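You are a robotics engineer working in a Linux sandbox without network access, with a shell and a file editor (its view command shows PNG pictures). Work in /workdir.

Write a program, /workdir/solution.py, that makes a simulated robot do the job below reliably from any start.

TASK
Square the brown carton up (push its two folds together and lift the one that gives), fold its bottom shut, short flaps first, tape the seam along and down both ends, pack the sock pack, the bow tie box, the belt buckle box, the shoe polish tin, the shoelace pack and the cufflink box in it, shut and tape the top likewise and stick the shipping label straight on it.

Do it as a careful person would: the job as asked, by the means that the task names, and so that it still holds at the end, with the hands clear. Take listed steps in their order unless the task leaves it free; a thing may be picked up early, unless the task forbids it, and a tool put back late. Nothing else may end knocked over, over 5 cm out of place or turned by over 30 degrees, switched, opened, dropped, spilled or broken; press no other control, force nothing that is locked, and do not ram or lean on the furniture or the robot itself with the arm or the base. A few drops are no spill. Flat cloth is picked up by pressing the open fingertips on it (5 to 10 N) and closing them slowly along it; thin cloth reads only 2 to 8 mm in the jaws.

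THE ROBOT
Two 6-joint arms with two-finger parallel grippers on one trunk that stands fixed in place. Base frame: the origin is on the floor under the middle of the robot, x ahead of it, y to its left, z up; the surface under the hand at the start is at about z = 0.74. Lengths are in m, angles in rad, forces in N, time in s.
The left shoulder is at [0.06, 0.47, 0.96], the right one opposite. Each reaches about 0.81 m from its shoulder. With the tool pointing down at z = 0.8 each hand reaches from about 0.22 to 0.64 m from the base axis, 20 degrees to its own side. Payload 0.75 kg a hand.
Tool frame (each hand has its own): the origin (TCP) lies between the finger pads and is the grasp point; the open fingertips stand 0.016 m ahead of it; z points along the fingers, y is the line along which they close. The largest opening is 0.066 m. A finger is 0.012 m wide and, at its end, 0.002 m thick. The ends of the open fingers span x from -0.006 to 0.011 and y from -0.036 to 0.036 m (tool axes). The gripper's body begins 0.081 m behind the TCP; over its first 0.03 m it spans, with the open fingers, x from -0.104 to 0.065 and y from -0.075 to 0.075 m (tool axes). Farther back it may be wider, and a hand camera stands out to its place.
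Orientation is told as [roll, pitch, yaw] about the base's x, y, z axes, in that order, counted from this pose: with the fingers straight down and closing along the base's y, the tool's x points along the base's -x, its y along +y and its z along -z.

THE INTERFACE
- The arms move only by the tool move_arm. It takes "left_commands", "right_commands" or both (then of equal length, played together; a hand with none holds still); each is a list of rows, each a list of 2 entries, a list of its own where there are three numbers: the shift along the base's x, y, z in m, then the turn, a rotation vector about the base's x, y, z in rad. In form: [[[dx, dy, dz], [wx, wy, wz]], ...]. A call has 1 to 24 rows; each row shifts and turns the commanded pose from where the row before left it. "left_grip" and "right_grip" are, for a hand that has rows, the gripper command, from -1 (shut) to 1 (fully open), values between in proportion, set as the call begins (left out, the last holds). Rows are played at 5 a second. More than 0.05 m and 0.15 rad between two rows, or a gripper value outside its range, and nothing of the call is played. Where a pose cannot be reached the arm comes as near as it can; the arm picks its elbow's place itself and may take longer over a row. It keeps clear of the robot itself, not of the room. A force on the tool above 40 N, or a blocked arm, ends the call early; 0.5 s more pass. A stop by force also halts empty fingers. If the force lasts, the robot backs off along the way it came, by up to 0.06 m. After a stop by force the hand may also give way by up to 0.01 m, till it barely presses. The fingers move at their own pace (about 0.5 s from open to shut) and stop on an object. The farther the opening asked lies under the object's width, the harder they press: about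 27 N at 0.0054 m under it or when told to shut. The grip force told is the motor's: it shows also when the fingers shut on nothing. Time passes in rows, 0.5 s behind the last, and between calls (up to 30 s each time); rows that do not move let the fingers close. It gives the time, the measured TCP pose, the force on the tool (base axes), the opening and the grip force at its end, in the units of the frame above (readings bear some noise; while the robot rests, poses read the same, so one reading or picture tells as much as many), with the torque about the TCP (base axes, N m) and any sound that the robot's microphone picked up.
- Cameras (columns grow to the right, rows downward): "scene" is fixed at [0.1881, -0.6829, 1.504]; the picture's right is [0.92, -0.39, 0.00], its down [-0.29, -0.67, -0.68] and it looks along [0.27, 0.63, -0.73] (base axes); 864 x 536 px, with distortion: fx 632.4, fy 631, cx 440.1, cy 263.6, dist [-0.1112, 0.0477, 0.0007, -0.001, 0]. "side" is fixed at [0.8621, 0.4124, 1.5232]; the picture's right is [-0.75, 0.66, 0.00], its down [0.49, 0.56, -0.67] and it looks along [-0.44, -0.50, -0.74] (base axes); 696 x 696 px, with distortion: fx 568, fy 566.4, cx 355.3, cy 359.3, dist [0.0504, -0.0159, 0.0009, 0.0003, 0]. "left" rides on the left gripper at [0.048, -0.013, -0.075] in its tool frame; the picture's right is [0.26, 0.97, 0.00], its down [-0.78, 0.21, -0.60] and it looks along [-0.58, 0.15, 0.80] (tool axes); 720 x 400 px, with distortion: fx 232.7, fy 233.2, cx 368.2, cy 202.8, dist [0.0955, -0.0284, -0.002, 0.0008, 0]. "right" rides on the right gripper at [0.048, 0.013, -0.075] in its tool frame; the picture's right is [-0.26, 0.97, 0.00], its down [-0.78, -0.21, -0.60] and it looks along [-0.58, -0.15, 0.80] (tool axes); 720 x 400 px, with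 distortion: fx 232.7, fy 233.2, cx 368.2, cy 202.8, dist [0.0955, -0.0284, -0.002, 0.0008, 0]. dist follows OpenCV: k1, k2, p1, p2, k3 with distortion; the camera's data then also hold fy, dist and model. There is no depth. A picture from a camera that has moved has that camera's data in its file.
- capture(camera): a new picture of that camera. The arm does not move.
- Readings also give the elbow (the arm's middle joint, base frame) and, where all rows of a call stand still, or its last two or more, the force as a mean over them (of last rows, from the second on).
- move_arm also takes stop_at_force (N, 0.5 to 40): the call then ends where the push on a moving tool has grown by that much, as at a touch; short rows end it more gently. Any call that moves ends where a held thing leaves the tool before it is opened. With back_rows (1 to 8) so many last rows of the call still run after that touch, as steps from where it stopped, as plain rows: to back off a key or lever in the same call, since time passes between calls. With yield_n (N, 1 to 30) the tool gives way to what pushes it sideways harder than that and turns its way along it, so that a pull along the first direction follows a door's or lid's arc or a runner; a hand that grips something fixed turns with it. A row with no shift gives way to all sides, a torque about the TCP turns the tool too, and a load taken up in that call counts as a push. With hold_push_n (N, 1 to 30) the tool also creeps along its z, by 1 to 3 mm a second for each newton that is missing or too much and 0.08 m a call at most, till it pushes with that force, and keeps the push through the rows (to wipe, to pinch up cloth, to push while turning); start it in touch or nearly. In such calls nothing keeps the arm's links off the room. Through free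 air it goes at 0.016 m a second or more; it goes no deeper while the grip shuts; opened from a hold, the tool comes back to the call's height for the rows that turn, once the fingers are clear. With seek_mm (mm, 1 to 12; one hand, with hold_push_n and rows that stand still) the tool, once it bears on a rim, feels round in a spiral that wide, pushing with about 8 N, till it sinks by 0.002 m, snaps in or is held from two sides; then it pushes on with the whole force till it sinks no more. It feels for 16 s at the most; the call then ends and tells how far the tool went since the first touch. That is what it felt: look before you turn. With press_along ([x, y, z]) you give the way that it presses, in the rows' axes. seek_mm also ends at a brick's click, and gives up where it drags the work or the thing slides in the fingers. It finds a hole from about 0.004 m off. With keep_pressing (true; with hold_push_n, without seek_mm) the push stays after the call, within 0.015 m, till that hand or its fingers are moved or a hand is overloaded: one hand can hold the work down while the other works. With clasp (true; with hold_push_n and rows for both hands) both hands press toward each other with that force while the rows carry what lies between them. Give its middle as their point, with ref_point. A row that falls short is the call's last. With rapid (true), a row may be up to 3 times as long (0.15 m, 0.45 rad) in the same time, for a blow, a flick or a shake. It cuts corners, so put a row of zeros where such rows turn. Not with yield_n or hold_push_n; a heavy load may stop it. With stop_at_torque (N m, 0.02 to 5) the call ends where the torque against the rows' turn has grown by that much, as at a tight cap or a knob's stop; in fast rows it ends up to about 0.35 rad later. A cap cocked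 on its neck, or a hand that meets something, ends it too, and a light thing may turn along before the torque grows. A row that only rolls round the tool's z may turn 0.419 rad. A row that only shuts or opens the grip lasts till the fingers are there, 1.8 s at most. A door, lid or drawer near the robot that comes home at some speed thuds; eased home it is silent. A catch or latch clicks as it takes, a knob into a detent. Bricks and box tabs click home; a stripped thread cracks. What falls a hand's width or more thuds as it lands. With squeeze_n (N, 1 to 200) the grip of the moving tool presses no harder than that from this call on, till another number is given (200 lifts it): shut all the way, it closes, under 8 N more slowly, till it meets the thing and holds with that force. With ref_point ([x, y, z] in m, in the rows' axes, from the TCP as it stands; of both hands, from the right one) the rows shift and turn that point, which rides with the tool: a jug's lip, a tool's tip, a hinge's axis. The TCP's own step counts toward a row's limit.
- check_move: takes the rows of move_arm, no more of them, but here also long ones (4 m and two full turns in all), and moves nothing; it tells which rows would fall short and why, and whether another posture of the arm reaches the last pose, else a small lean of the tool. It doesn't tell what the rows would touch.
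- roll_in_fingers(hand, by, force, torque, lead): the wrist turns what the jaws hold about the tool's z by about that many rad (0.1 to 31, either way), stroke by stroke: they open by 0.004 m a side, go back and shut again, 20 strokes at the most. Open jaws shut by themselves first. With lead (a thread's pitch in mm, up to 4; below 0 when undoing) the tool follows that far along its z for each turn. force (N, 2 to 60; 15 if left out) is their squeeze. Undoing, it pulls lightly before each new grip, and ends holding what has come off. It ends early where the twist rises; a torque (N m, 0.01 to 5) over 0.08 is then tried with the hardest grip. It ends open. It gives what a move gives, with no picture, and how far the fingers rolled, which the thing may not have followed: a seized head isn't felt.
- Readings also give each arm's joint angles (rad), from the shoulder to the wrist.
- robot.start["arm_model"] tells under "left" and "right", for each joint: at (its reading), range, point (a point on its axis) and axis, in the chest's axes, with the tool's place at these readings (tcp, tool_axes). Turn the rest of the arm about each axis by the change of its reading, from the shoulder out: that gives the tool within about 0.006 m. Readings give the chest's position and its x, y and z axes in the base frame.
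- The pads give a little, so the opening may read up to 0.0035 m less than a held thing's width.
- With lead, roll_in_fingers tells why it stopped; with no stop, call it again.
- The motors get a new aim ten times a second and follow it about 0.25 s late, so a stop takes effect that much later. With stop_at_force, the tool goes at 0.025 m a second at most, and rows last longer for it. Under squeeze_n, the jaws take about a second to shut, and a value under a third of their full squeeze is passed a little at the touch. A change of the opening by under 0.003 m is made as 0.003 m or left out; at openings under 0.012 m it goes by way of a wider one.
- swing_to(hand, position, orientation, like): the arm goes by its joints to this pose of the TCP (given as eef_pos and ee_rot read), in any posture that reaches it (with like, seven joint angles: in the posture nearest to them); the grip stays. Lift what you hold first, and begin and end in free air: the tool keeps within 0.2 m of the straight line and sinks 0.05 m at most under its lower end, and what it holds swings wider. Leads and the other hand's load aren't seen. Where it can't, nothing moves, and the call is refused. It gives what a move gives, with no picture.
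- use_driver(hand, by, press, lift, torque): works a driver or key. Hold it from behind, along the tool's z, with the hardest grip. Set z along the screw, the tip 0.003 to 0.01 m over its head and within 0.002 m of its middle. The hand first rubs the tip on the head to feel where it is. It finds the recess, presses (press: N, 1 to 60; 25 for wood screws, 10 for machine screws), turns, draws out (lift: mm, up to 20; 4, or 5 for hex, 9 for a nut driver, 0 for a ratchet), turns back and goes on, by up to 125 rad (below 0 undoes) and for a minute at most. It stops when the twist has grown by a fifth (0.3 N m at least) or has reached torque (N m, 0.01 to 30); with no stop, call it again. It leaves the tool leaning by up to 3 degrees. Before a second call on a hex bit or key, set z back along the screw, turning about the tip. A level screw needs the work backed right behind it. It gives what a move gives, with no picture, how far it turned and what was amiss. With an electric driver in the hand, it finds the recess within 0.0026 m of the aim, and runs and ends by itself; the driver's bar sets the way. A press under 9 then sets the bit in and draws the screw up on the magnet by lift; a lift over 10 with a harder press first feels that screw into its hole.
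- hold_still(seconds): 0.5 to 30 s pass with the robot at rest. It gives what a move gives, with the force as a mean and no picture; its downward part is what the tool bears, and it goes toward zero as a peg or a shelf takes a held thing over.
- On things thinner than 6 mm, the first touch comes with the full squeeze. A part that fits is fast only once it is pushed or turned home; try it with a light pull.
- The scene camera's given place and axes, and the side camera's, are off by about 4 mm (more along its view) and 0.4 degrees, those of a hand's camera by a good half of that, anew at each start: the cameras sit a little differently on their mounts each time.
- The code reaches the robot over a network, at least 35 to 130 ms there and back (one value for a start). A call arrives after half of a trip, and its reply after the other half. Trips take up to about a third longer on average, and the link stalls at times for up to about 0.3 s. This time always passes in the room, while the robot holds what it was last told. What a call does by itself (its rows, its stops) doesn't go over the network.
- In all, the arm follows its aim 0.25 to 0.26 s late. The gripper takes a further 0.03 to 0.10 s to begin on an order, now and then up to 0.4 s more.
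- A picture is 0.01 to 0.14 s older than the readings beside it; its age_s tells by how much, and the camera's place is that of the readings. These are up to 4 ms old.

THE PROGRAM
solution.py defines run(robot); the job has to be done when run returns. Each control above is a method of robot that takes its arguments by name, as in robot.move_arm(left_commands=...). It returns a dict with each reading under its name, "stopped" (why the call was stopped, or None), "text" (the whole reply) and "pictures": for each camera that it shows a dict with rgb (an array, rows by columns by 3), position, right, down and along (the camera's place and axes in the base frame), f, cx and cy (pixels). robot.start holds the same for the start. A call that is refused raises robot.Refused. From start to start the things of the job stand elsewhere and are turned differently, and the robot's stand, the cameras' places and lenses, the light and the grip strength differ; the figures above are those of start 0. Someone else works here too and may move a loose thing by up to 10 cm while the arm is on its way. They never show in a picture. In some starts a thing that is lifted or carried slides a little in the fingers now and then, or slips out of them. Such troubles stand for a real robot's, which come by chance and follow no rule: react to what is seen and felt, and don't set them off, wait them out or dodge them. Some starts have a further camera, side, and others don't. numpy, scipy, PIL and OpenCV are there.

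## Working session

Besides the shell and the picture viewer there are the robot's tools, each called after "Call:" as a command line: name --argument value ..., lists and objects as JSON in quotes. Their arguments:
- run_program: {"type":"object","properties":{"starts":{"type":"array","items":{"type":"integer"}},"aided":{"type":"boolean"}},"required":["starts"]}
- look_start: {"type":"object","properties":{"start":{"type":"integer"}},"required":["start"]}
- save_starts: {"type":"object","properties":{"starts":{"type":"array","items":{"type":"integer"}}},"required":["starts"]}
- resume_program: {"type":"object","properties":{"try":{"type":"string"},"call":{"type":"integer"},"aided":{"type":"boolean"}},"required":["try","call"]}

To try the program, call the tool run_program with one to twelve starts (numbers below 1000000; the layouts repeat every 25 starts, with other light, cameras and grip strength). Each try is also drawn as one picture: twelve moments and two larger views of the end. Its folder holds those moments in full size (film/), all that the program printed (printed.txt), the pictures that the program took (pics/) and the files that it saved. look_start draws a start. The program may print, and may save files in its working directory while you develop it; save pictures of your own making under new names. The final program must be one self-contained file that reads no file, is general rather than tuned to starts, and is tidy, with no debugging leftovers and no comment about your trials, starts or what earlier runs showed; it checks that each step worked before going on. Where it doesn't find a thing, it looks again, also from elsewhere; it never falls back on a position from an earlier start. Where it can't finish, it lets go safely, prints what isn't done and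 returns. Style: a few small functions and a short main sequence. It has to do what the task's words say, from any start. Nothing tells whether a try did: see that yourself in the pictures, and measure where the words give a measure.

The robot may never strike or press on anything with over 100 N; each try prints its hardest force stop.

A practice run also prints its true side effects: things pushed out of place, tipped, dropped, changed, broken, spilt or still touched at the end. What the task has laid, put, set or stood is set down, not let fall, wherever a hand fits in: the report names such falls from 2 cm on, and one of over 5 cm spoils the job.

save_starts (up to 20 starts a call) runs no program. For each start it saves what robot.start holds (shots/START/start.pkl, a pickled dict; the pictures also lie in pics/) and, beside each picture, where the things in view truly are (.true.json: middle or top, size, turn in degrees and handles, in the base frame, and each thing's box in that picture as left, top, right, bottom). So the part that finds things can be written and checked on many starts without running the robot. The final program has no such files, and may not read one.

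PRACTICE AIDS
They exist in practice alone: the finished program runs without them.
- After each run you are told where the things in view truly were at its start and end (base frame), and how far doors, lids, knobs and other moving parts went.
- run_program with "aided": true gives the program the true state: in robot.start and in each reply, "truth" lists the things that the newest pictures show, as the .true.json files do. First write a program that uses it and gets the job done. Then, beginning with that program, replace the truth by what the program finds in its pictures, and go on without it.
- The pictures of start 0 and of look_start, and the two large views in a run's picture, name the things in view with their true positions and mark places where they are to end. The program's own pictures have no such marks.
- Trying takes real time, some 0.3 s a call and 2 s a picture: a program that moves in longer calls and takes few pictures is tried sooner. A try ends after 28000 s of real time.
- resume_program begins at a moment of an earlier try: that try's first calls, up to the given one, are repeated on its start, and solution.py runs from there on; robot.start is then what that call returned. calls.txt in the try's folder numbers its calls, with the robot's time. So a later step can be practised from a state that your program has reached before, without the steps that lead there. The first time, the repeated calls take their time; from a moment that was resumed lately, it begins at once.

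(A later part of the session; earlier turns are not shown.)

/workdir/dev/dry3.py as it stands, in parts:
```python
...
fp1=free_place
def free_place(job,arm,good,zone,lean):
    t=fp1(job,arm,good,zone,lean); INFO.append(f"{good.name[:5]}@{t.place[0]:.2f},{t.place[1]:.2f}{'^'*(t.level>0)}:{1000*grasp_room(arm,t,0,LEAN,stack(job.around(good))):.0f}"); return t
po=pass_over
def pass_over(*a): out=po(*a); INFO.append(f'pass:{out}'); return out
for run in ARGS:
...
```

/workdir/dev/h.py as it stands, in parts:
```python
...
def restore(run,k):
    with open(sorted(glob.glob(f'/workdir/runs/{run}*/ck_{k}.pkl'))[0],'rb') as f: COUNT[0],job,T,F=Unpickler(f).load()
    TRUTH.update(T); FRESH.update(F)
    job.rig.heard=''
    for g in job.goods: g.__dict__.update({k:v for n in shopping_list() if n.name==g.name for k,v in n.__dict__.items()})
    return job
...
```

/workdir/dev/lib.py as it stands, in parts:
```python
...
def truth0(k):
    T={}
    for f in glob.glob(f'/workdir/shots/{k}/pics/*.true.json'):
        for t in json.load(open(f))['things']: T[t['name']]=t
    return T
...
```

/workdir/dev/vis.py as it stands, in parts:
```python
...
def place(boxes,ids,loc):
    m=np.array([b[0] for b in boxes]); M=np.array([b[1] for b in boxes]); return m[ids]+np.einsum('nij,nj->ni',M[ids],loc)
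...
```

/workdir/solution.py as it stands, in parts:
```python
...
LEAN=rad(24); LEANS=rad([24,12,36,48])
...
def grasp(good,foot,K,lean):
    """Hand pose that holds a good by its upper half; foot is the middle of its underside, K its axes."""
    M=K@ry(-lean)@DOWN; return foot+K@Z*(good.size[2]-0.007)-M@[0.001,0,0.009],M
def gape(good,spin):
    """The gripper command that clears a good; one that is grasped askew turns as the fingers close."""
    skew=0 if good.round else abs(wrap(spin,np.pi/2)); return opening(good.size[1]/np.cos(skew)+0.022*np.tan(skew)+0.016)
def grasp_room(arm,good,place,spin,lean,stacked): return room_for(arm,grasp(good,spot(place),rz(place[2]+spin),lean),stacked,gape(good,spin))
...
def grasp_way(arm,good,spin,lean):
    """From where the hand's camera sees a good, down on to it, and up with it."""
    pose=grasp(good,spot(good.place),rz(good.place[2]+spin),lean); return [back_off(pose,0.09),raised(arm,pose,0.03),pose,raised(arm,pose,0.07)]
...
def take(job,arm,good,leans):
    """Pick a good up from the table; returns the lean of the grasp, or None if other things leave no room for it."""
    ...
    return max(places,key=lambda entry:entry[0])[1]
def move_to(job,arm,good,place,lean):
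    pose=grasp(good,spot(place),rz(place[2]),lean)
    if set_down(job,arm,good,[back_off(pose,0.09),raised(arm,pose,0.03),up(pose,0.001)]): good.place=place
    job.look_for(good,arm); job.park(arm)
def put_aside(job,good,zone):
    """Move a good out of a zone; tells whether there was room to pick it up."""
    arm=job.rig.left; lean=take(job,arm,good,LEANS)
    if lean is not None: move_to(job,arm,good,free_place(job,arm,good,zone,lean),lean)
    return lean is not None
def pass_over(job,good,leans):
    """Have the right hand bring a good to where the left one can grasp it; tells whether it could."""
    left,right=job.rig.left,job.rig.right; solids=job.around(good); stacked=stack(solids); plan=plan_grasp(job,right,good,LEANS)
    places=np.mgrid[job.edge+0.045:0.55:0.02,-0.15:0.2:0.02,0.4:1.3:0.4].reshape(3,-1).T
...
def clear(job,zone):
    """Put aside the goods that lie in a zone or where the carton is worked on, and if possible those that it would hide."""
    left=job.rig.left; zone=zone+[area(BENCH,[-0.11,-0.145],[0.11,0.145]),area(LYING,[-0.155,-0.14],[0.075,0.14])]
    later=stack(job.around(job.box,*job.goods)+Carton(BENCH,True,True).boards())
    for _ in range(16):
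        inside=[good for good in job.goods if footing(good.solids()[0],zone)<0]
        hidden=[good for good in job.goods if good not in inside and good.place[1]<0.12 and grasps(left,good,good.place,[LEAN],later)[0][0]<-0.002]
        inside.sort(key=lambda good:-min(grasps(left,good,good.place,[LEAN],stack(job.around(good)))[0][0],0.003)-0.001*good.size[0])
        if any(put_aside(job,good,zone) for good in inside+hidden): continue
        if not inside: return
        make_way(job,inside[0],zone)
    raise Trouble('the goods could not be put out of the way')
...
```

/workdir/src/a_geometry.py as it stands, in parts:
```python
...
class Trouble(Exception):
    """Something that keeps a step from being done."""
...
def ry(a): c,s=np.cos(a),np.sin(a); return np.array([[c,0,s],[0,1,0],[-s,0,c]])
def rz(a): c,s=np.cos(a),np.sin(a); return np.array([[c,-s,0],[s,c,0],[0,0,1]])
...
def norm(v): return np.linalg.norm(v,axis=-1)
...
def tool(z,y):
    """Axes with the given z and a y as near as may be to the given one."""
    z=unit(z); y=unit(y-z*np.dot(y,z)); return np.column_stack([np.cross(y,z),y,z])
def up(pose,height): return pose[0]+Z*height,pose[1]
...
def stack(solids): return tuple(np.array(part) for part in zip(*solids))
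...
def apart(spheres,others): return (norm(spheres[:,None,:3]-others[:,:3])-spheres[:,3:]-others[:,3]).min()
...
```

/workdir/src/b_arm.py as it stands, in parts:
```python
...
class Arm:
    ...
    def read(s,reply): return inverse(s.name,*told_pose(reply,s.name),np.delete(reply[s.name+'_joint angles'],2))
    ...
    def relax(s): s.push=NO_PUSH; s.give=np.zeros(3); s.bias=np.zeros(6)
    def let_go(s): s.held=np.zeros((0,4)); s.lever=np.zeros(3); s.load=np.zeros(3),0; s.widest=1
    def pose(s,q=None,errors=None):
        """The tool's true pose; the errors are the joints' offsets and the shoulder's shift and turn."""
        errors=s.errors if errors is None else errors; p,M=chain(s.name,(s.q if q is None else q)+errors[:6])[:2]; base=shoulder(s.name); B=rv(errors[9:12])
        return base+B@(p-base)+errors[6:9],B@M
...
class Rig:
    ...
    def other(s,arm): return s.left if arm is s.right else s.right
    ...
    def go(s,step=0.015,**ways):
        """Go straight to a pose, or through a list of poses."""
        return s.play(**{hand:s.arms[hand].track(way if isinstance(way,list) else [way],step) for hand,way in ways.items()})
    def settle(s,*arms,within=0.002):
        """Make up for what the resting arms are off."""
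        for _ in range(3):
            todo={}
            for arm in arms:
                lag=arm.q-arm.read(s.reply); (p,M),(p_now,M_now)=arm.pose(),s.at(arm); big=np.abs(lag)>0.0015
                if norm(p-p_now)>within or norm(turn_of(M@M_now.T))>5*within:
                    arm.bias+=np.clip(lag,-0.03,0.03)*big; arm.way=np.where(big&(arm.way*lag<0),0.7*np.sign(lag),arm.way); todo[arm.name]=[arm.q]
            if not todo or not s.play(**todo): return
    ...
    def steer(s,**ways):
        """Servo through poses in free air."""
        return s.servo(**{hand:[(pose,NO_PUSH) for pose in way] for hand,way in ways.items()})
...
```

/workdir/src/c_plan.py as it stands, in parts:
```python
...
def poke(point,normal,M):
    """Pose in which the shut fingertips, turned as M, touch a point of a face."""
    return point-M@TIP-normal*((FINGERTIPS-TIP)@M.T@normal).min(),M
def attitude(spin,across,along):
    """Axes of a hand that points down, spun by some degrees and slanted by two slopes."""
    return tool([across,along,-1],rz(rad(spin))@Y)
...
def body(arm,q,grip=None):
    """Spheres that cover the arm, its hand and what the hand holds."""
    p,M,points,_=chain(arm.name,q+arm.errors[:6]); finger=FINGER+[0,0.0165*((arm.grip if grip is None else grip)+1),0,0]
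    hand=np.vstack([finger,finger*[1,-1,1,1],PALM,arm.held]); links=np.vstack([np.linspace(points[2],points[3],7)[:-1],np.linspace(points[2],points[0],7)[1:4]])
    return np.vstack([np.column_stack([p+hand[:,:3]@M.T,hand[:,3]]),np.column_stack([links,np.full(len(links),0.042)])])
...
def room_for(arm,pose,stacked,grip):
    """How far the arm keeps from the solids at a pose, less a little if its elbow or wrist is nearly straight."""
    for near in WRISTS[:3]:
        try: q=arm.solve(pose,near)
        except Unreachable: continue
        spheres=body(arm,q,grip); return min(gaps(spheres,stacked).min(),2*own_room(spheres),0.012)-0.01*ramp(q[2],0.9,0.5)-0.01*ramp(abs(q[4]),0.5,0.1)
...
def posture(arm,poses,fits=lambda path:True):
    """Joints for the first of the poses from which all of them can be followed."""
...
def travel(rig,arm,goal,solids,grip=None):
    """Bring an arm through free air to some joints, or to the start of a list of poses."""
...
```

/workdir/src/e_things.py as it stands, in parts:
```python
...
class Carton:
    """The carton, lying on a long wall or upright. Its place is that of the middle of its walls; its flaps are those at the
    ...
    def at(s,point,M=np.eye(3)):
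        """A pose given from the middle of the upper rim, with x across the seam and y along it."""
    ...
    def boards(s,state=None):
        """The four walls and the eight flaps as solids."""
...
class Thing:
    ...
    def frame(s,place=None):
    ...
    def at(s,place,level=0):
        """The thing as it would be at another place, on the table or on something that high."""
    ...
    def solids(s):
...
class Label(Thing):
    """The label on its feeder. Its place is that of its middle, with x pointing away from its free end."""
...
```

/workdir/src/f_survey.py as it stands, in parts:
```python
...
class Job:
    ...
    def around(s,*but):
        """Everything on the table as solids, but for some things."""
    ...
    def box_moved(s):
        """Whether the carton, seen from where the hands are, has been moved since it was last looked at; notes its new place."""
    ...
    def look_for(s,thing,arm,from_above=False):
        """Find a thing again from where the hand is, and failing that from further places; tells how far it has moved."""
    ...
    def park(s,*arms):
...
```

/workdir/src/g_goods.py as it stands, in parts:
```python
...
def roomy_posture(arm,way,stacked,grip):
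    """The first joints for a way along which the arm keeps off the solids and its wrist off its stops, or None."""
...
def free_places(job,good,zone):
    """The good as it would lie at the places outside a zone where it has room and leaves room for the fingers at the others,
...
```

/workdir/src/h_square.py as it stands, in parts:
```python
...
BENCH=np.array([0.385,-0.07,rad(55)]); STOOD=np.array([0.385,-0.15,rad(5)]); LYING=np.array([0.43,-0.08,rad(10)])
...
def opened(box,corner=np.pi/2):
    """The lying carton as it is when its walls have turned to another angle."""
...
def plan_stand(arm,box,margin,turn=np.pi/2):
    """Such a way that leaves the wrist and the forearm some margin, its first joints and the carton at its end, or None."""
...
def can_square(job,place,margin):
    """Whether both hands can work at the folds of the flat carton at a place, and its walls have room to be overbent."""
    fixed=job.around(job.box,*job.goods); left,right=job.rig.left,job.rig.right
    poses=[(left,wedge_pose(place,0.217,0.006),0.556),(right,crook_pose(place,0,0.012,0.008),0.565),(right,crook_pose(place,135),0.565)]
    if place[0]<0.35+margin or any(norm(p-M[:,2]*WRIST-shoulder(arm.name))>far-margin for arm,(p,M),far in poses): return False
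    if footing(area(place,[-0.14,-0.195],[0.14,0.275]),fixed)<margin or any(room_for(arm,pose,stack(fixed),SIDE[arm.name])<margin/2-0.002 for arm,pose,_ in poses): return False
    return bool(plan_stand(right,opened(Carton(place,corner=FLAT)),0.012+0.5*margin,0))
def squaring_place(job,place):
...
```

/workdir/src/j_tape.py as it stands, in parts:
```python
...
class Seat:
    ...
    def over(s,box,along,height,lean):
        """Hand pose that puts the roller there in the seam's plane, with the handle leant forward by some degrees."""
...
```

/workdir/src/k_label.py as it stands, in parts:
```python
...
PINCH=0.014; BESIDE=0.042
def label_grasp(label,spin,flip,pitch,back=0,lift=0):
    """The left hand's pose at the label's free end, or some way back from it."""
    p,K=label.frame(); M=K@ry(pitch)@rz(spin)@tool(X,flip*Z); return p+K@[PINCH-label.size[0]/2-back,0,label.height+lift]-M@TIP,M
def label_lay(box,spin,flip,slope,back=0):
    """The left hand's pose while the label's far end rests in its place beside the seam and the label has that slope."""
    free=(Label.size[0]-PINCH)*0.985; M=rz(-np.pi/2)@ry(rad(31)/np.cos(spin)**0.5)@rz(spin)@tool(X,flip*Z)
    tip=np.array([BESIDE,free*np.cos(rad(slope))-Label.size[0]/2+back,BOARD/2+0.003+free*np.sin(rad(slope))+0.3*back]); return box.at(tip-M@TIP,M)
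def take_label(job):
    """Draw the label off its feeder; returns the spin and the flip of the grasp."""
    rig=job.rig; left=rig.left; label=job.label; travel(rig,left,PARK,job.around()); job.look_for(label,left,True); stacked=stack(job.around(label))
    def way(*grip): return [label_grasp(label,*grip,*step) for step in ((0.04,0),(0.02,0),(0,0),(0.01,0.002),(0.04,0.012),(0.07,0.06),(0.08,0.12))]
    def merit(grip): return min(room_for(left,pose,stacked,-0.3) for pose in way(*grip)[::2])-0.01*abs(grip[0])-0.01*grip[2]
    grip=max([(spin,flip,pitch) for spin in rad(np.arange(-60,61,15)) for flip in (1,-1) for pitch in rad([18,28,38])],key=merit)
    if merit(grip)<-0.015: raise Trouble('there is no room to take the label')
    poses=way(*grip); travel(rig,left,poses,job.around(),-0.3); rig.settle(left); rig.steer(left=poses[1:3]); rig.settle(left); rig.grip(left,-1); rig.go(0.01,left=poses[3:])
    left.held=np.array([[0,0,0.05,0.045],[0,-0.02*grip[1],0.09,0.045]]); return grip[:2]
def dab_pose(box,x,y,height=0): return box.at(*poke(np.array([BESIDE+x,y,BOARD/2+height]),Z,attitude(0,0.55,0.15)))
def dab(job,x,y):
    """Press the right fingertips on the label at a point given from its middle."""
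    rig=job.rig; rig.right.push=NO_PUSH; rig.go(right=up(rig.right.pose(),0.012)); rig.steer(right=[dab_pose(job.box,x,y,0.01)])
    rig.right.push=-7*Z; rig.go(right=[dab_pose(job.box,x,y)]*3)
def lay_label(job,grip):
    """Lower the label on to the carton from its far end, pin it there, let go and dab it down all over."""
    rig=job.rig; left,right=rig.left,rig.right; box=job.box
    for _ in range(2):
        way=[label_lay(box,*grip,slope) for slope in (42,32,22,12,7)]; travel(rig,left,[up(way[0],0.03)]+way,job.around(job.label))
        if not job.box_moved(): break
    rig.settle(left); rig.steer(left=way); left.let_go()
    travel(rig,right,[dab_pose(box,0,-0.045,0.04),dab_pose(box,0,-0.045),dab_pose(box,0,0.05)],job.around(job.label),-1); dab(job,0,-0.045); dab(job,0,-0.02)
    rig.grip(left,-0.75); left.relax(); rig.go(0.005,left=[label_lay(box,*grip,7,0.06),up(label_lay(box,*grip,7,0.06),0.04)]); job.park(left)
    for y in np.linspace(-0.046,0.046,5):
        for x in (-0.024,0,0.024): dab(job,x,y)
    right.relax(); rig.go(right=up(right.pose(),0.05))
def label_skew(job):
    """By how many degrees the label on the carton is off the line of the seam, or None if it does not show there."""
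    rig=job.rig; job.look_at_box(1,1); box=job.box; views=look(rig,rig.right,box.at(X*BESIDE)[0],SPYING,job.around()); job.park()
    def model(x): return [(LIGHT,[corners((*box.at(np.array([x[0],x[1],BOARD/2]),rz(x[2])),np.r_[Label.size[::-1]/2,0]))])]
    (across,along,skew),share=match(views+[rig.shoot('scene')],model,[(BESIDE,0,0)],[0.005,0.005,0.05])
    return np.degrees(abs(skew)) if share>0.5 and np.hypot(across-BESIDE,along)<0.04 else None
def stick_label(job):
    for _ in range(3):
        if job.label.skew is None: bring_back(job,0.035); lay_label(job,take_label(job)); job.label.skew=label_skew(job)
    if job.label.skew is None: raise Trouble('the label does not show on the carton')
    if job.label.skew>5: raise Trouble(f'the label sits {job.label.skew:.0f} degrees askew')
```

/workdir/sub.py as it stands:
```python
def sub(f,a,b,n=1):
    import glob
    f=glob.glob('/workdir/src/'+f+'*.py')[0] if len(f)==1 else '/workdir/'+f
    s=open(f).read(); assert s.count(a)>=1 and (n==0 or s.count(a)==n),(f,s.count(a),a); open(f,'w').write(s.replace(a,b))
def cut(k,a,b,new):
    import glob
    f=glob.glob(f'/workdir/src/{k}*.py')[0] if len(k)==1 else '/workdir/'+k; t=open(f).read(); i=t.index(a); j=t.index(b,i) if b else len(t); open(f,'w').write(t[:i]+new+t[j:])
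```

```bash
cd /workdir; cat > /tmp/e.py <<'EOF'
exec(open('/workdir/sub.py').read())
sub('h','return bool(plan_stand(right,opened(Carton(place,corner=FLAT)),0.012+0.5*margin,0))','return any(plan_stand(right,opened(Carton(place,corner=FLAT)),0.005+0.5*margin,turn) for turn in (np.pi/2,0))')
cut('g','def free_place(','def move_to','''def when_packing(job,*but):
    """What will stand on the table while the goods are packed, as stacked solids."""
    box=Carton(BENCH,True,True); box.flaps[::2]=-19; return stack(job.around(job.box,*but)+box.boards())
def free_place(job,arm,good,zone,lean):
    """The good at the best of those places, near by and easily grasped again, or None."""
    now=stack(job.around(good)); later=when_packing(job,good) if zone else now; zone=zone or job.box.boards()
    places=[(min(room,grasp_room(arm,there,0,lean,now),grasp_room(arm,there,0,LEAN,later))-0.02*norm(there.place[:2]-good.place[:2]),there) for there,room in free_places(job,good,zone)]
    for room,there in sorted(places,key=lambda entry:-entry[0])[:80]:
        if room>-0.014 and all(roomy_posture(arm,grasp_way(arm,there,0,*case),case[1],gape(good,0)) is not None for case in ((lean,now),(LEAN,later))): return there
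''')
cut('g','def put_aside','def pass_over','''def put_aside(job,good,zone):
    """Move a good out of a zone, or at least to where it can be grasped better; tells whether there was room to pick it up."""
    arm=job.rig.left; lean=take(job,arm,good,LEANS)
    if lean is None: return False
    there=free_place(job,arm,good,zone,lean) or lean!=LEAN and free_place(job,arm,good,[],lean)
    if not there: raise Trouble(f'there is no room to put the {good.name} aside')
    move_to(job,arm,good,there,lean); return True
''')
sub('g','later=stack(job.around(job.box,*job.goods)+Carton(BENCH,True,True).boards())\n    for _ in range(16)','later=when_packing(job,*job.goods)\n    for _ in range(16)')
sub('dev/dry3.py','''INFO.append(f"{good.name[:5]}@{t''','''INFO.append('none' if not t else f"{good.name[:5]}@{t''')
EOF
python3 /tmp/e.py; cat > /tmp/d.py <<'EOF'
exec(open('/workdir/dev/lib.py').read())
for run in ('083_start52','083_start62'):
    job=restore(run,2); box=job.box; arm=job.rig.right; print(run,[[bool(plan_stand(arm,box,m,t)) for m in (0.012,0.008,0.004,0)] for t in (np.pi/2,0)])
EOF
python3 /tmp/d.py; (python3 dev/dry3.py 078_start0 083_start51 083_start52 083_start53 083_start54 083_start55 081_start27 081_start38 > /tmp/d1.txt 2>&1 & python3 dev/dry3.py 083_start56 083_start57 083_start59 081_start36 083_start62 083_start63 082_start69 > /tmp/d2.txt 2>&1; wait); cat /tmp/d1.txt /tmp/d2.txt
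```

```text
083_start52 [[False, False, False, False], [False, True, True, True]]
083_start62 [[False, False, False, False], [False, True, True, True]]
0 078_start0 ok drag 0 slides 2 bow t@0.32,0.25:12 sock @0.33,0.15:12 shoel@0.52,0.15:12 cuffl@0.66,0.34:12 46s
1 083_start51 ok drag 0 slides 1 sock @0.33,0.14:12 22s
2 083_start52 ok drag 0 slides 1 bow t@0.61,0.16:12 sock @0.58,0.27:12 shoel@0.62,0.37:12 shoe @0.28,0.20:10 cuffl@0.27,0.10:12 belt @0.39,0.38:10 58s
3 083_start53 ok drag 0 slides 0 bow t@0.59,0.21:12 sock @0.59,0.32:12 shoel@0.52,0.07:12 37s
4 083_start54 ok drag 1 slides 1 bow t@0.59,0.25:12 sock @0.58,0.37:12 shoel@0.52,0.08:12 40s
5 083_start55 ok drag 0 slides 1 bow t@0.43,0.13:12 sock @0.27,0.10:12 shoel@0.58,0.26:12 belt @0.62,0.33:12 46s
2 081_start27 ok drag 2 slides 1 bow t@0.61,0.16:12 sock @0.58,0.27:12 shoel@0.27,0.28:12 shoe @0.63,0.36:12 cuffl@0.27,0.10:12 belt @0.39,0.38:10 83s
13 081_start38 ok drag 1 slides 0 bow t@0.59,0.31:12 sock @0.43,0.48:12 shoel@0.56,0.06:11 36s
6 083_start56 ok drag 2 slides 0 bow t@0.46,0.13:12 sock @0.32,0.14:12 34s
7 083_start57 ok drag 0 slides 1 bow t@0.47,0.13:12 sock @0.27,0.12:12 shoe @0.58,0.25:12 pass:True shoel@0.61,0.33:12 44s
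9 083_start59 12 there is no room to take the label @stick_label>take_label drag 1 slides 1 sock @0.64,0.20:12 belt @0.42,0.32:12 shoe @0.32,0.22:12 cuffl@0.66,0.30:12 none bow t@0.35,-0.08:12 bow t@0.48,0.26:2 shoel@0.32,0.15:2 72s
11 081_start36 ok drag 0 slides 1 sock @0.32,0.14:12 bow t@0.65,0.36:12 30s
12 083_start62 ok drag 1 slides 1 bow t@0.49,0.12:12 sock @0.58,0.25:12 shoe @0.59,0.33:12 67s
13 083_start63 ok drag 2 slides 0 bow t@0.59,0.30:12 sock @0.27,0.10:12 shoel@0.56,0.06:11 36s
19 082_start69 ok drag 2 slides 0 bow t@0.65,0.20:12 sock @0.33,0.40:12 shoel@0.65,0.28:12 36s
```

```bash
cd /workdir; cat > /tmp/d.py <<'EOF'
exec(open('/workdir/dev/lib.py').read())
job=restore('083_start59',1); left=job.rig.left; job.goods=[]; label=job.label; print(label.place)
def best(place):
    job.box=Carton(place,True,True); job.box.flaps[:]=90; stacked=stack(job.around(label))
    def way(*grip): return [label_grasp(label,*grip,*step) for step in ((0.04,0),(0.02,0),(0,0),(0.01,0.002),(0.04,0.012),(0.07,0.06),(0.08,0.12))]
    def merit(grip): return min(room_for(left,pose,stacked,-0.3) for pose in way(*grip)[::2])-0.01*abs(grip[0])-0.01*grip[2]
    grip=max([(spin,flip,pitch) for spin in rad(np.arange(-60,61,15)) for flip in (1,-1) for pitch in rad([12,18,28,38])],key=merit)
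    return f'{1000*merit(grip):5.0f}({np.degrees(grip[0]):.0f},{grip[1]},{np.degrees(grip[2]):.0f})'
for h in (0,-15):
  for dx in (0,-0.02,-0.04): print(h,dx,*[best(BENCH+[dx,dy,rad(h)]) for dy in (0,-0.03,-0.06,-0.09,-0.12)])
print(sorted(np.round(truth0(k)['shipping label']['centre'][:2],2).tolist()[::-1]+[k] for k in range(25) if 'shipping label' in truth0(k))[:9])
EOF
python3 /tmp/d.py
```

```text
[ 0.64  -0.086  0.075]
0 0 -1002(0,1,12) -1002(0,1,12) -1002(0,1,12) -1002(0,1,12) -1002(0,1,12)
0 -0.02 -1002(0,1,12) -1002(0,1,12) -1002(0,1,12) -1002(0,1,12) -1002(0,1,12)
0 -0.04 -1002(0,1,12) -1002(0,1,12) -1002(0,1,12) -1002(0,1,12) -1002(0,1,12)
-15 0 -1002(0,1,12) -1002(0,1,12) -1002(0,1,12) -1002(0,1,12) -1002(0,1,12)
-15 -0.02 -1002(0,1,12) -1002(0,1,12) -1002(0,1,12) -1002(0,1,12) -1002(0,1,12)
-15 -0.04 -1002(0,1,12) -1002(0,1,12) -1002(0,1,12) -1002(0,1,12) -1002(0,1,12)
[[-0.08, 0.64, 9], [0.05, 0.59, 2], [0.08, 0.64, 19], [0.1, 0.63, 3], [0.11, 0.64, 18], [0.12, 0.59, 7], [0.12, 0.59, 8], [0.12, 0.62, 17], [0.12, 0.64, 4]]
```

```bash
cd /workdir; cat > /tmp/e.py <<'EOF'
exec(open('/workdir/sub.py').read())
cut('k','def label_grasp','def label_skew','''def label_grasp(label,spin,flip,pitch,back=0,lift=0):
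    """A hand's pose at the label's free end, or some way back from it."""
    p,K=label.frame(); M=K@ry(pitch)@rz(spin)@tool(X,flip*Z); return p+K@[PINCH-label.size[0]/2-back,0,label.height+lift]-M@TIP,M
def label_lay(box,spin,flip,slope,back=0):
    """That hand's pose while the label's far end rests in its place beside the seam and the label has that slope."""
    free=(Label.size[0]-PINCH)*0.985; M=rz(-np.pi/2)@ry(rad(31)/np.cos(spin)**0.5)@rz(spin)@tool(X,flip*Z)
    tip=np.array([BESIDE,free*np.cos(rad(slope))-Label.size[0]/2+back,BOARD/2+0.003+free*np.sin(rad(slope))+0.3*back]); return box.at(tip-M@TIP,M)
def label_way(label,grip):
    """On to the label, and back and up with it."""
    return [label_grasp(label,*grip,*step) for step in ((0.04,0),(0.02,0),(0,0),(0.01,0.002),(0.04,0.012),(0.07,0.06),(0.08,0.12))]
def plan_label(job):
    """The arm and the grasp (spin, flip, pitch) that have the most room to take the label and can lay it; the left arm if it can."""
    stacked=stack(job.around(job.label)); grips=[(spin,flip,pitch) for spin in rad(np.arange(-60,61,15)) for flip in (1,-1) for pitch in rad([18,28,38])]
    for arm in job.rig.arms.values():
        def merit(grip): return min(room_for(arm,pose,stacked,-0.3) for pose in label_way(job.label,grip)[::2])-0.01*abs(grip[0])-0.01*grip[2]
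        for grip in sorted(grips,key=merit,reverse=True):
            if merit(grip)<-0.015: break
            with contextlib.suppress(Unreachable):
                posture(arm,label_way(job.label,grip)); posture(arm,[label_lay(job.box,*grip[:2],slope) for slope in (42,7)]); return arm,grip
    raise Trouble('there is no room to take the label')
def take_label(job):
    """Draw the label off its feeder; returns the arm that holds it, and the spin and the flip of the grasp."""
    rig=job.rig; label=job.label; job.look_for(label,rig.left,True)
    for _ in range(3):
        arm,grip=plan_label(job); way=label_way(label,grip); job.park(rig.other(arm)); travel(rig,arm,way,job.around(),-0.3); break
    rig.settle(arm); rig.steer(**{arm.name:way[1:3]}); rig.settle(arm); rig.grip(arm,-1); rig.go(0.01,**{arm.name:way[3:]})
    arm.held=np.array([[0,0,0.05,0.045],[0,-0.02*grip[1],0.09,0.045]]); return arm,grip[:2]
def dab_pose(box,arm,x,y,height=0):
    return box.at(*poke(np.array([BESIDE+x,y,BOARD/2+height]),Z,attitude(0,0.55,0.15) if arm.name=='right' else attitude(170,-0.45,-0.3)))
def dab(job,arm,x,y):
    """Press the fingertips on the label at a point given from its middle."""
    rig=job.rig; arm.push=NO_PUSH; rig.go(**{arm.name:up(arm.pose(),0.012)}); rig.steer(**{arm.name:[dab_pose(job.box,arm,x,y,0.01)]})
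    arm.push=-7*Z; rig.go(**{arm.name:[dab_pose(job.box,arm,x,y)]*3})
def lay_label(job,arm,grip):
    """Lower the label on to the carton from its far end, pin it there with the other hand, let go and dab it down all over."""
    rig=job.rig; other=rig.other(arm); box=job.box
    for _ in range(2):
        way=[label_lay(box,*grip,slope) for slope in (42,32,22,12,7)]; travel(rig,arm,[up(way[0],0.03)]+way,job.around(job.label))
        if not job.box_moved(): break
    rig.settle(arm); rig.steer(**{arm.name:way}); arm.let_go()
    travel(rig,other,[dab_pose(box,other,0,*where) for where in ((-0.045,0.04),(-0.045,0),(0.05,0))],job.around(job.label),-1); dab(job,other,0,-0.045); dab(job,other,0,-0.02)
    off=label_lay(box,*grip,7,0.06); rig.grip(arm,-0.75); arm.relax(); rig.go(0.005,**{arm.name:[off,up(off,0.04)]}); job.park(arm)
    for y in np.linspace(-0.046,0.046,5):
        for x in (-0.024,0,0.024): dab(job,other,x,y)
    other.relax(); rig.go(**{other.name:up(other.pose(),0.05)})
''')
sub('k','lay_label(job,take_label(job))','lay_label(job,*take_label(job))')
sub('k','''    for _ in range(3):
        arm,grip=plan_label(job); way=label_way(label,grip); job.park(rig.other(arm)); travel(rig,arm,way,job.around(),-0.3); break
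''','''    arm,grip=plan_label(job); way=label_way(label,grip); job.park(rig.other(arm)); travel(rig,arm,way,job.around(),-0.3)
''')
sub('k','job.look_for(label,rig.left,True)','job.park(); job.look_for(label,rig.left,True)')
EOF
python3 /tmp/e.py; cat > /tmp/d.py <<'EOF'
exec(open('/workdir/dev/lib.py').read())
job=restore('083_start59',1); L,R=job.rig.left,job.rig.right; job.goods=[]; label=job.label; box=job.box=Carton(BENCH,True,True); box.flaps[:]=90; stacked=stack(job.around(label))
for flip in (1,-1):
  for spin in range(0,76,15):
    out=[]
    for pitch in (18,28,38):
        grip=rad(spin),flip,rad(pitch); out.append([round(1000*room_for(R,p,stacked,-0.3)) for p in label_way(label,grip)[::2]])
    try:
        q=posture(R,[label_lay(box,*grip[:2],s) for s in (7,42)]); r=[]
        for sp in (170,80,-100,-10):
            try: r.append(round(1000*min(apart(body(L,posture(L,[box.at(*poke(np.array([BESIDE,y,0.002]),Z,attitude(sp,-0.45,-0.3)))]),-1),body(R,q,-1)) for y in (-0.045,-0.02))))
            except Unreachable: r.append(None)
    except Unreachable as e: r=str(e)
    print(flip,spin,out,r)
print(plan_label(job))
EOF
python3 /tmp/d.py
```

```text
1 0 [[-39, -40, -28, 12], [-30, -29, -24, 12], [-24, -24, -19, 12]] [8, -17, 20, 10]
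1 15 [[-41, -37, -29, 12], [-28, -31, -24, 10], [-29, -32, -24, 8]] [16, 4, 25, 23]
1 30 [[-41, -23, -33, 12], [-25, -8, -30, 7], [-28, -10, -23, 2]] [12, 24, 26, 28]
1 45 [[-16, -7, -11, 12], [-8, 5, -9, 12], [-10, 12, -10, 11]] [15, 29, 30, 28]
1 60 [[-12, 12, -9, 12], [-3, 12, 6, 12], [12, 12, 12, 12]] [26, 29, 31, 27]
1 75 [[12, 12, 12, 12], [12, 12, 12, 12], [12, 12, 12, 12]] [26, 27, 29, 27]
-1 0 [[-40, -40, -28, 12], [-30, -29, -23, 12], [-24, -24, -19, 12]] [6, -16, 17, 8]
-1 15 [[-41, -39, -29, 12], [-28, -31, -23, 11], [-27, -29, -23, 8]] [16, -4, 25, 20]
-1 30 [[-41, -25, -33, 12], [-25, -11, -30, 7], [-29, -13, -23, 2]] [11, 20, 25, 28]
-1 45 [[-25, -24, -13, 12], [-11, 1, -11, 12], [-13, 12, -13, 10]] [13, 28, 29, 28]
-1 60 [[-28, -25, -16, 12], [-4, -1, 8, 12], [11, 12, 11, 12]] [26, 29, 31, 27]
-1 75 [[-24, 6, -16, 12], [-6, 12, 4, 12], [12, 12, 12, 12]] [26, 27, 29, 27]
(<__main__.Arm object at 0x7fc0e6dbfb10>, (np.float64(1.0471975511965976), 1, np.float64(0.6632251157578453)))
```

```bash
cd /workdir; cat dev/wall.py; for r in 51 53 54 55 56 57 63; do python3 dev/wall.py 083_start$r; grep -h "tape_gaps" runs/083_start$r/log.txt | awk '{printf "%s:%s ",$2,$4}'; echo; done
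```

```text
import re,sys,glob
for run in sys.argv[1:]:
  for d in sorted(glob.glob(f'/workdir/runs/{run}*')):
    L=open(d+'/log.txt').read().split('\n'); n=0
    for i,l in enumerate(L):
        if re.match(r'## \d+ seat',l) and (n:=n+1)<6:
            out=[]; w0=None
            for m in L[i+1:i+200]:
                if ' m r ' in m:
                    w=float(re.search(r' w ([\d.]+)',m).group(1)); w0=w0 or w; z=float(re.search(r'at \[\s*\S+\s+\S+\s+([\d.]+)',m).group(1)); out.append('%d'%round((w-w0)*1e4)+('^' if len(out)>3 and z-zl>0.005 else 'v' if len(out)>3 and z-zl<-0.005 else '')); zl=z
                    if re.search(r'push \[\S*\s+\S*\s+-[56]',m): out[-1]='_'
                elif 'feel_wall' in m or 'roll_up' in m or 'hold_down' in m: out[-1]+='|'
                elif 'heard' in m or m.strip()=='rip': out[-1]+='R'*bool(re.search(r'\brip',m))+'S'*('snap' in m)
                if 'roll_down' in m or 'tape gun' in m: break
            print(d.split('_')[-1][5:],l.split()[1],' '.join(out[3:]).replace('_ ','_'))
51 308 0 0 0 0R 6|| 6^ 10^ 10^R 10^ 10^R 10^ 6^ 0^ 0 0 _R __R _R _R _R _R __R _R| _R _R __R __R| 0 0 0v 3R 3 3vR 3v 3v 6vR 6v 6
51 799 0 0 0 0RS 6|| 6^RS 6^ 6^R 6^ 6^ 6^R 10^ 0^ 0 0 _R __R _R _R _R _R __R _R| _R _R __R _R _| 0 0 0v 0R 3v 3R 3 3v 6vR 6v 6
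402:3 407:0 893:0 
53 349 0 0 3 5 14|| 14^ 14^R 14^R 14^ 14^ 14^ 14^ 3^ 3 3 _R __R __R _R _R ___R| _R __R __R _R| 12 0 0v 9R 16vR 19v 19 19 21^
439:1 444:1 449:1 455:0 
54 441 0 0 0 0 0R 4|| 4^ 8^ 8^R 8 8^R 8^ 8^ -3^R 0 0 ___R _R _R _R __R _R _R| _R __R _R __R| 0 0 0v 4R 8 8v 8 8R 8v 8
54 890 0 0 0 0 0R 0 8|| 11^RS 11^ 11^R 11^ 11^ 11^R 11^ -3^R 0 0 ___R _R _R _R _R __R _R| _R __R __R _| 0 0 0v 4R 4 4vR 4v 4 4vR 8vRS 8
535:3 540:0 986:3 992:0 
55 416 0 0 0 1 5R|| 9^ 9^ 9^R 9^ 9^ 9^R 7^R 0^ 0v 0 ___R __R __R _R _R _R| _R __R _R __R| 0 0 0v 4R 6v 9vR 10 10 11vR 11
55 554 0 0 1 2R 11|| 14^ 14^ 14R 14^ 14^ 14^ 9^ 1^ 0 0 _R __R __R _R _R __R _R| _R __R _R __R| 0 0 0v 4R 7v 10v 13vR 15 16
55 1012 0 0 0 2R 9|| 9 9^ 10^R 10^ 12^R 12^ 4^ 0 0 0 _R __R _R ___R __R _R| _R __R _R __R| 4 0 0v 4vR 11v 16vR 16 16 15
509:4 514:1 519:1 525:1 530:1 647:4 652:1 657:1 663:0 1104:3 1109:0 
56 529 0 0 0 0 10|| 13^ 13^R 13^ 13^R 13^ 13^ 10^ 0^ 0 0 _RS __R _R _R _R _R _R __R| _R __R __R _R| 10 6^ 0v 3R 3 3 3vR 3v 3v 3v 3v 6^
56 671 0 0 0 0 6|| 10^R 10^ 10^ 10^ 10^ 10^ 10^ 0^ 0 0 _RS __R _R _R _R _R _R __R| _R __R _R __R| 6 3 0v 10R 10 13vR 16v 20v 20^
56 808 0 0 0 0 3| 6| 10^R 10^ 10^R 10 10^ 10^R 10^ 0^ 0R 0 ___R __R _R _R _R __R| _R __R __R _R| 6 3 0v 6^R 6 10vR 10v 10 10v 10^
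625:3 630:1 635:1 641:1 646:1 763:3 768:1 773:1 779:1 784:1 901:3 906:0 
57 347 0 0 0 5|| 8^R 8^ 8 8^ 8^ 8^ 8^ 2^ 0 0 _RS __R __R __R __R _R| _R __R __R _R| 8 8 0v 16vR 19 19 19v 16^
57 482 0 0 2 5|| 8^R 8^ 8R 8^ 8^ 8^ 8^ 2^R 0 0 ___R __R _R __R __R| _R __R __R _R| 5 0 0v 14R 14v 14R 14 14v 16v 14^
434:4 439:4 444:4 450:3 455:3 572:3 577:0 
63 396 0 0 3| 3 5R 9| 9^ 9 12^R 12^ 12^ 12^ 0^ 3^ 3 3 _R __R __| 0^ 0^S 0v 0v 3v 3v 313 313^
63 499 0 0 3| 3 12| 14^R 14^ 14R 14^ 14^ 7^ 3^ 3^ 3 3 _R ___R __R _R _R _R _| _R __R __R _R| 7 0 0v 9v 14R 14v 14 14 14v 14^
456:17 461:14 466:14 472:14 477:14 591:3 596:0 
```

```bash
cd /workdir; cat rows; for a in "56 671" "56 808" "57 347" "57 482"; do set -- $a; echo "== $a"; grep -h "^## $2 seat" runs/083_start$1/log.txt; awk -v a=$2 '($1+0>a+3 && $1+0<a+22 && $2=="m" && $3=="r") {print} ($1=="rip"||$1=="!!") && p {print} {if($1+0>0) p=($1+0>a+3 && $1+0<a+22)}' runs/083_start$1/log.txt | sed -e 's/ q \[[^]]*\]//' -e 's/  */ /g' -e 's/ m r at//' | cut -c1-130; done
```

```text
#!/bin/bash
# rows RUN A B [q]: log rows
cd /workdir; awk -v a=$2 -v b=$3 '{n=($1=="##"||$1=="!!"||$1=="#t")?$2:$1; if(n+0>0)c=n+0} c>=a&&c<=b' $(ls -d runs/$1*|tail -1)/log.txt | { [ -z "$4" ] && sed 's/ q \[[^]]*\]//' || cat; } | tr -s ' ' | sed 's/\[ /[/g;s/ \]/]/g;s/0\.\([0-9]\)/.\1/g;s/push \[-\?0\. -\?0\. -\?0\.\] //;s/ rot \[[^]]*\]//' | cut -c1-${W:-150}
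== 56 671
## 671 seat [0.006 0.003 0.004] 0.52
676 [ 0.543 -0.175 1.054] err [-1 -2 -8] rot [-8 9 3] push [-0. 0. 0.] w 0.0218 F [13.7, 3.7, -4.8]
677 [ 0.539 -0.174 1.057] err [ 0 -3 -4] rot [-11 2 4] push [-0. 0. 0.] w 0.0218 F [15.4, 4.3, -2.7]
678 [ 0.538 -0.173 1.058] err [ 2 -4 -3] rot [-12 -5 0] push [-1.1 0.7 0. ] w 0.0218 F [17.0, 3.6, -3.0]
679 [ 0.535 -0.17 1.058] err [ 2 -3 -3] rot [-14 -10 -2] push [-2.2 1.5 0. ] w 0.0218 F [17.9, 3.3, -1.3]
680 [ 0.53 -0.165 1.059] err [ 0 0 -2] rot [-10 -3 8] push [-3.3 2.2 0. ] w 0.0224 F [17.6, 2.5, -3.0]
681 [ 0.527 -0.163 1.068] err [-3 2 -1] rot [-1 0 21] push [-3.3 2.2 0. ] w 0.0228 F [6.1, 0.1, -9.9]
 rip
682 [ 0.527 -0.164 1.077] err [-3 1 0] rot [ 2 0 11] push [-3.3 2.2 0. ] w 0.0228 F [5.6, -1.7, -9.4]
683 [ 0.527 -0.162 1.083] err [-3 3 -2] rot [-3 -4 10] push [-3.3 2.2 0. ] w 0.0228 F [4.5, -2.6, -11.0]
684 [ 0.527 -0.162 1.089] err [-3 3 -3] rot [-3 -5 14] push [-3.3 2.2 0. ] w 0.0228 F [3.7, -0.5, -11.0]
685 [ 0.526 -0.163 1.097] err [-3 1 -5] rot [-13 2 11] push [-3.3 2.2 0. ] w 0.0228 F [3.6, -1.9, -10.1]
686 [ 0.526 -0.164 1.106] err [-1 -1 -4] rot [-12 2 5] push [-3.3 2.2 0. ] w 0.0228 F [3.9, -2.1, -11.3]
687 [ 0.526 -0.165 1.118] err [ 0 -3 -3] rot [-7 -1 0] push [-1.1 0.7 0. ] w 0.0228 F [2.7, -1.1, -10.0]
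688 [ 0.525 -0.164 1.129] err [-1 -2 -2] rot [-2 7 -3] push [-0. 0. 0.] w 0.0218 F [-0.4, -0.7, -9.0]
689 [ 0.518 -0.161 1.129] err [-3 -2 -2] rot [ 3 3 -3] push [0. 0. 0.] w 0.0218 F [14.3, 4.8, 0.8]
690 [ 0.518 -0.161 1.129] err [-3 -2 -2] rot [ 4 2 -5] push [0. 0. 0.] w 0.0218 F [2.8, 0.8, -5.7]
691 [ 0.518 -0.162 1.128] err [-1 -4 4] rot [ 14 -5 -13] push [-0. -0. -6.] w 0.0218 F [10.0, 3.4, 9.0]
 !! 691 ['heard: snap, rip']
692 [ 0.514 -0.161 1.128] err [-5 -3 -1] rot [6 1 2] push [-0. -0. -6.] w 0.0218 F [-8.7, -3.3, -2.8]
== 56 808
## 808 seat [ 0.239 -0.001  0.002] 0.41
813 [ 0.546 -0.164 1.063] err [ 1 -2 -2] rot [-4 8 -1] push [-0. 0. 0.] w 0.0218 F [15.9, 6.8, -0.5]
814 [ 0.542 -0.162 1.064] err [ 0 -2 -1] rot [-1 1 -5] push [-0. 0. 0.] w 0.0218 F [17.8, 5.8, 0.1]
815 [ 0.541 -0.162 1.064] err [ 3 -4 -1] rot [-2 -4 -7] push [-1.1 0.7 0. ] w 0.0218 F [20.0, 5.4, -0.1]
816 [ 0.537 -0.157 1.065] err [ 2 -1 0] rot [-7 -9 2] push [-2.3 1.4 0. ] w 0.0218 F [19.8, 4.3, -1.1]
817 [ 0.531 -0.155 1.067] err [-1 -1 2] rot [ -6 -10 2] push [-3.4 2.1 0. ] w 0.0221 F [20.4, 4.1, -0.9]
818 [ 0.53 -0.154 1.065] err [ 2 -3 0] rot [-6 -5 1] push [-3.4 2.1 0. ] w 0.0224 F [21.2, 4.1, -0.7]
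819 [ 0.526 -0.151 1.072] err [-2 1 -1] rot [-3 1 10] push [-3.4 2.1 0. ] w 0.0228 F [3.8, -4.3, -10.2]
 rip
820 [ 0.526 -0.15 1.081] err [-2 1 0] rot [ 2 -1 7] push [-3.4 2.1 0. ] w 0.0228 F [0.9, -5.0, -10.6]
821 [ 0.526 -0.15 1.091] err [-2 2 3] rot [ 6 -4 8] push [-3.4 2.1 0. ] w 0.0228 F [-8.3, -9.8, -11.2]
 rip
822 [ 0.527 -0.149 1.095] err [-1 2 -1] rot [0 0 7] push [-3.4 2.1 0. ] w 0.0228 F [-11.1, -10.1, -10.5]
823 [ 0.527 -0.149 1.104] err [-1 3 -1] rot [-1 2 9] push [-3.4 2.1 0. ] w 0.0228 F [-11.2, -10.4, -11.1]
824 [ 0.527 -0.15 1.113] err [-1 2 -1] rot [-3 1 8] push [-3.4 2.1 0. ] w 0.0228 F [-11.6, -10.4, -12.1]
 rip
825 [ 0.527 -0.15 1.125] err [-1 1 1] rot [ 2 2 -3] push [-1.1 0.7 0. ] w 0.0228 F [-2.4, -3.0, -4.6]
826 [ 0.525 -0.151 1.135] err [-2 0 0] rot [ 4 6 -9] push [-0. 0. 0.] w 0.0218 F [-8.4, -4.4, -7.4]
827 [ 0.521 -0.152 1.132] err [-1 -4 -3] rot [ 0 12 -11] push [0. 0. 0.] w 0.0218 F [18.3, 8.1, 4.0]
 rip
828 [ 0.518 -0.148 1.133] err [-4 0 -2] rot [-3 8 -2] push [0. 0. 0.] w 0.0218 F [-4.6, -3.8, -10.9]
829 [ 0.519 -0.149 1.132] err [-2 -2 5] rot [ 6 -11 1] push [-0. -0. -6.] w 0.0218 F [12.6, 6.1, 11.7]
== 57 347
## 347 seat [ 0.266 -0.007  0.004] 0.60
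352 [ 0.549 -0.193 1.07 ] err [ 0 -1 -1] rot [-5 4 -1] push [-0. 0. 0.] w 0.0216 F [16.9, 5.3, -0.3]
353 [ 0.546 -0.191 1.071] err [ 0 -1 0] rot [-6 3 -2] push [-0. 0. 0.] w 0.0216 F [18.6, 6.4, 0.0]
354 [ 0.546 -0.191 1.07 ] err [ 3 -3 -1] rot [ -1 -2 -11] push [-1.1 0.8 0. ] w 0.0216 F [18.7, 4.6, 1.8]
355 [ 0.54 -0.188 1.071] err [ 1 -2 1] rot [ 1 -4 -5] push [-2.2 1.5 0. ] w 0.0221 F [18.7, 3.2, 0.2]
356 [ 0.536 -0.185 1.079] err [-4 1 0] rot [-1 1 8] push [-3.3 2.3 0. ] w 0.0224 F [-1.6, -5.6, -9.8]
 rip
357 [ 0.537 -0.183 1.088] err [-2 3 1] rot [3 1 7] push [-3.3 2.3 0. ] w 0.0224 F [-11.2, -8.6, -11.4]
358 [ 0.538 -0.182 1.092] err [-2 3 -2] rot [ 1 3 12] push [-3.3 2.3 0. ] w 0.0224 F [-12.2, -9.2, -11.1]
359 [ 0.538 -0.183 1.101] err [-1 3 -1] rot [3 6 0] push [-3.3 2.3 0. ] w 0.0224 F [-12.8, -8.6, -11.9]
360 [ 0.537 -0.184 1.11 ] err [-1 2 -1] rot [2 3 0] push [-3.3 2.3 0. ] w 0.0224 F [-13.1, -8.7, -11.9]
361 [ 0.536 -0.184 1.117] err [ 0 0 -2] rot [0 4 5] push [-3.3 2.3 0. ] w 0.0224 F [-13.1, -7.8, -12.4]
362 [ 0.537 -0.185 1.124] err [ 2 -2 -6] rot [ -5 8 -11] push [-1.1 0.8 0. ] w 0.0224 F [-12.0, -7.4, -11.7]
363 [ 0.535 -0.186 1.138] err [ 0 -3 -3] rot [-7 13 -4] push [-0. 0. 0.] w 0.0218 F [-16.0, -7.4, -13.7]
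364 [ 0.528 -0.181 1.139] err [-3 -2 -2] rot [-4 9 -3] push [0. 0. 0.] w 0.0216 F [18.4, 7.2, 4.5]
365 [ 0.526 -0.181 1.14 ] err [-4 -2 -1] rot [-3 7 -6] push [0. 0. 0.] w 0.0216 F [-5.4, -3.0, -10.4]
366 [ 0.528 -0.181 1.137] err [-2 -2 4] rot [-1 -8 -2] push [-0. -0. -6.] w 0.0218 F [13.6, 4.8, 11.6]
 !! 366 ['heard: snap, rip']
367 [ 0.525 -0.182 1.136] err [-4 -3 0] rot [-5 5 4] push [-0. -0. -6.] w 0.0216 F [-12.0, -6.4, -9.3]
368 [ 0.513 -0.169 1.136] err [ 2 -2 -1] rot [ 5 11 -12] push [-0. -0. -6.] w 0.0216 F [11.6, 2.6, 11.5]
 rip
== 57 482
## 482 seat [ 0.27  -0.     0.002] 0.56
487 [ 0.553 -0.193 1.063] err [ 1 -2 -1] rot [-5 2 1] push [-0. 0. 0.] w 0.0216 F [17.6, 5.9, 0.7]
488 [ 0.55 -0.192 1.064] err [ 1 -3 0] rot [-3 -1 -2] push [-0. 0. 0.] w 0.0216 F [19.1, 5.7, -0.2]
489 [ 0.548 -0.191 1.064] err [ 3 -4 0] rot [-2 -6 -7] push [-1.1 0.7 0. ] w 0.0218 F [19.3, 3.7, 0.3]
490 [ 0.544 -0.187 1.065] err [ 2 -2 0] rot [-4 -4 0] push [-2.2 1.5 0. ] w 0.0221 F [20.9, 3.9, 0.0]
491 [ 0.54 -0.182 1.07 ] err [-2 2 -2] rot [0 2 7] push [-3.3 2.2 0. ] w 0.0224 F [1.1, -4.9, -9.2]
 rip
492 [ 0.54 -0.181 1.085] err [-2 4 5] rot [ 7 -3 5] push [-3.3 2.2 0. ] w 0.0224 F [-8.9, -8.0, -10.6]
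493 [ 0.54 -0.181 1.088] err [-2 4 0] rot [1 3 5] push [-3.3 2.2 0. ] w 0.0224 F [-11.8, -9.1, -11.2]
 rip
494 [ 0.54 -0.181 1.095] err [-2 4 -1] rot [-2 3 10] push [-3.3 2.2 0. ] w 0.0224 F [-13.1, -8.2, -12.0]
495 [ 0.54 -0.181 1.105] err [-2 3 0] rot [0 2 6] push [-3.3 2.2 0. ] w 0.0224 F [-13.2, -8.6, -12.3]
496 [ 0.539 -0.182 1.112] err [-1 1 -2] rot [-2 2 3] push [-3.3 2.2 0. ] w 0.0224 F [-11.7, -8.6, -12.0]
497 [ 0.539 -0.183 1.123] err [ 1 -1 -1] rot [ 5 -1 -7] push [-1.1 0.7 0. ] w 0.0224 F [-12.3, -7.0, -11.5]
498 [ 0.537 -0.183 1.136] err [-1 -1 1] rot [ 2 3 -5] push [-0. 0. 0.] w 0.0218 F [-16.3, -7.7, -14.1]
 rip
499 [ 0.531 -0.178 1.131] err [-1 0 -3] rot [-1 10 -4] push [0. 0. 0.] w 0.0216 F [18.7, 7.7, 4.7]
500 [ 0.531 -0.178 1.132] err [-2 0 -3] rot [0 9 0] push [0. 0. 0.] w 0.0216 F [10.9, 5.0, -0.4]
501 [ 0.531 -0.179 1.13 ] err [-2 -1 4] rot [ 7 -8 -3] push [-0. -0. -6.] w 0.0218 F [12.9, 5.7, 10.4]
502 [ 0.528 -0.179 1.13 ] err [-4 -1 0] rot [-3 1 4] push [-0. -0. -6.] w 0.0216 F [-11.3, -5.9, -6.1]
503 [ 0.516 -0.17 1.13 ] err [ 2 -4 -1] rot [ 4 19 -16] push [-0. -0. -6.] w 0.0216 F [12.2, 3.8, 11.0]
 rip
```

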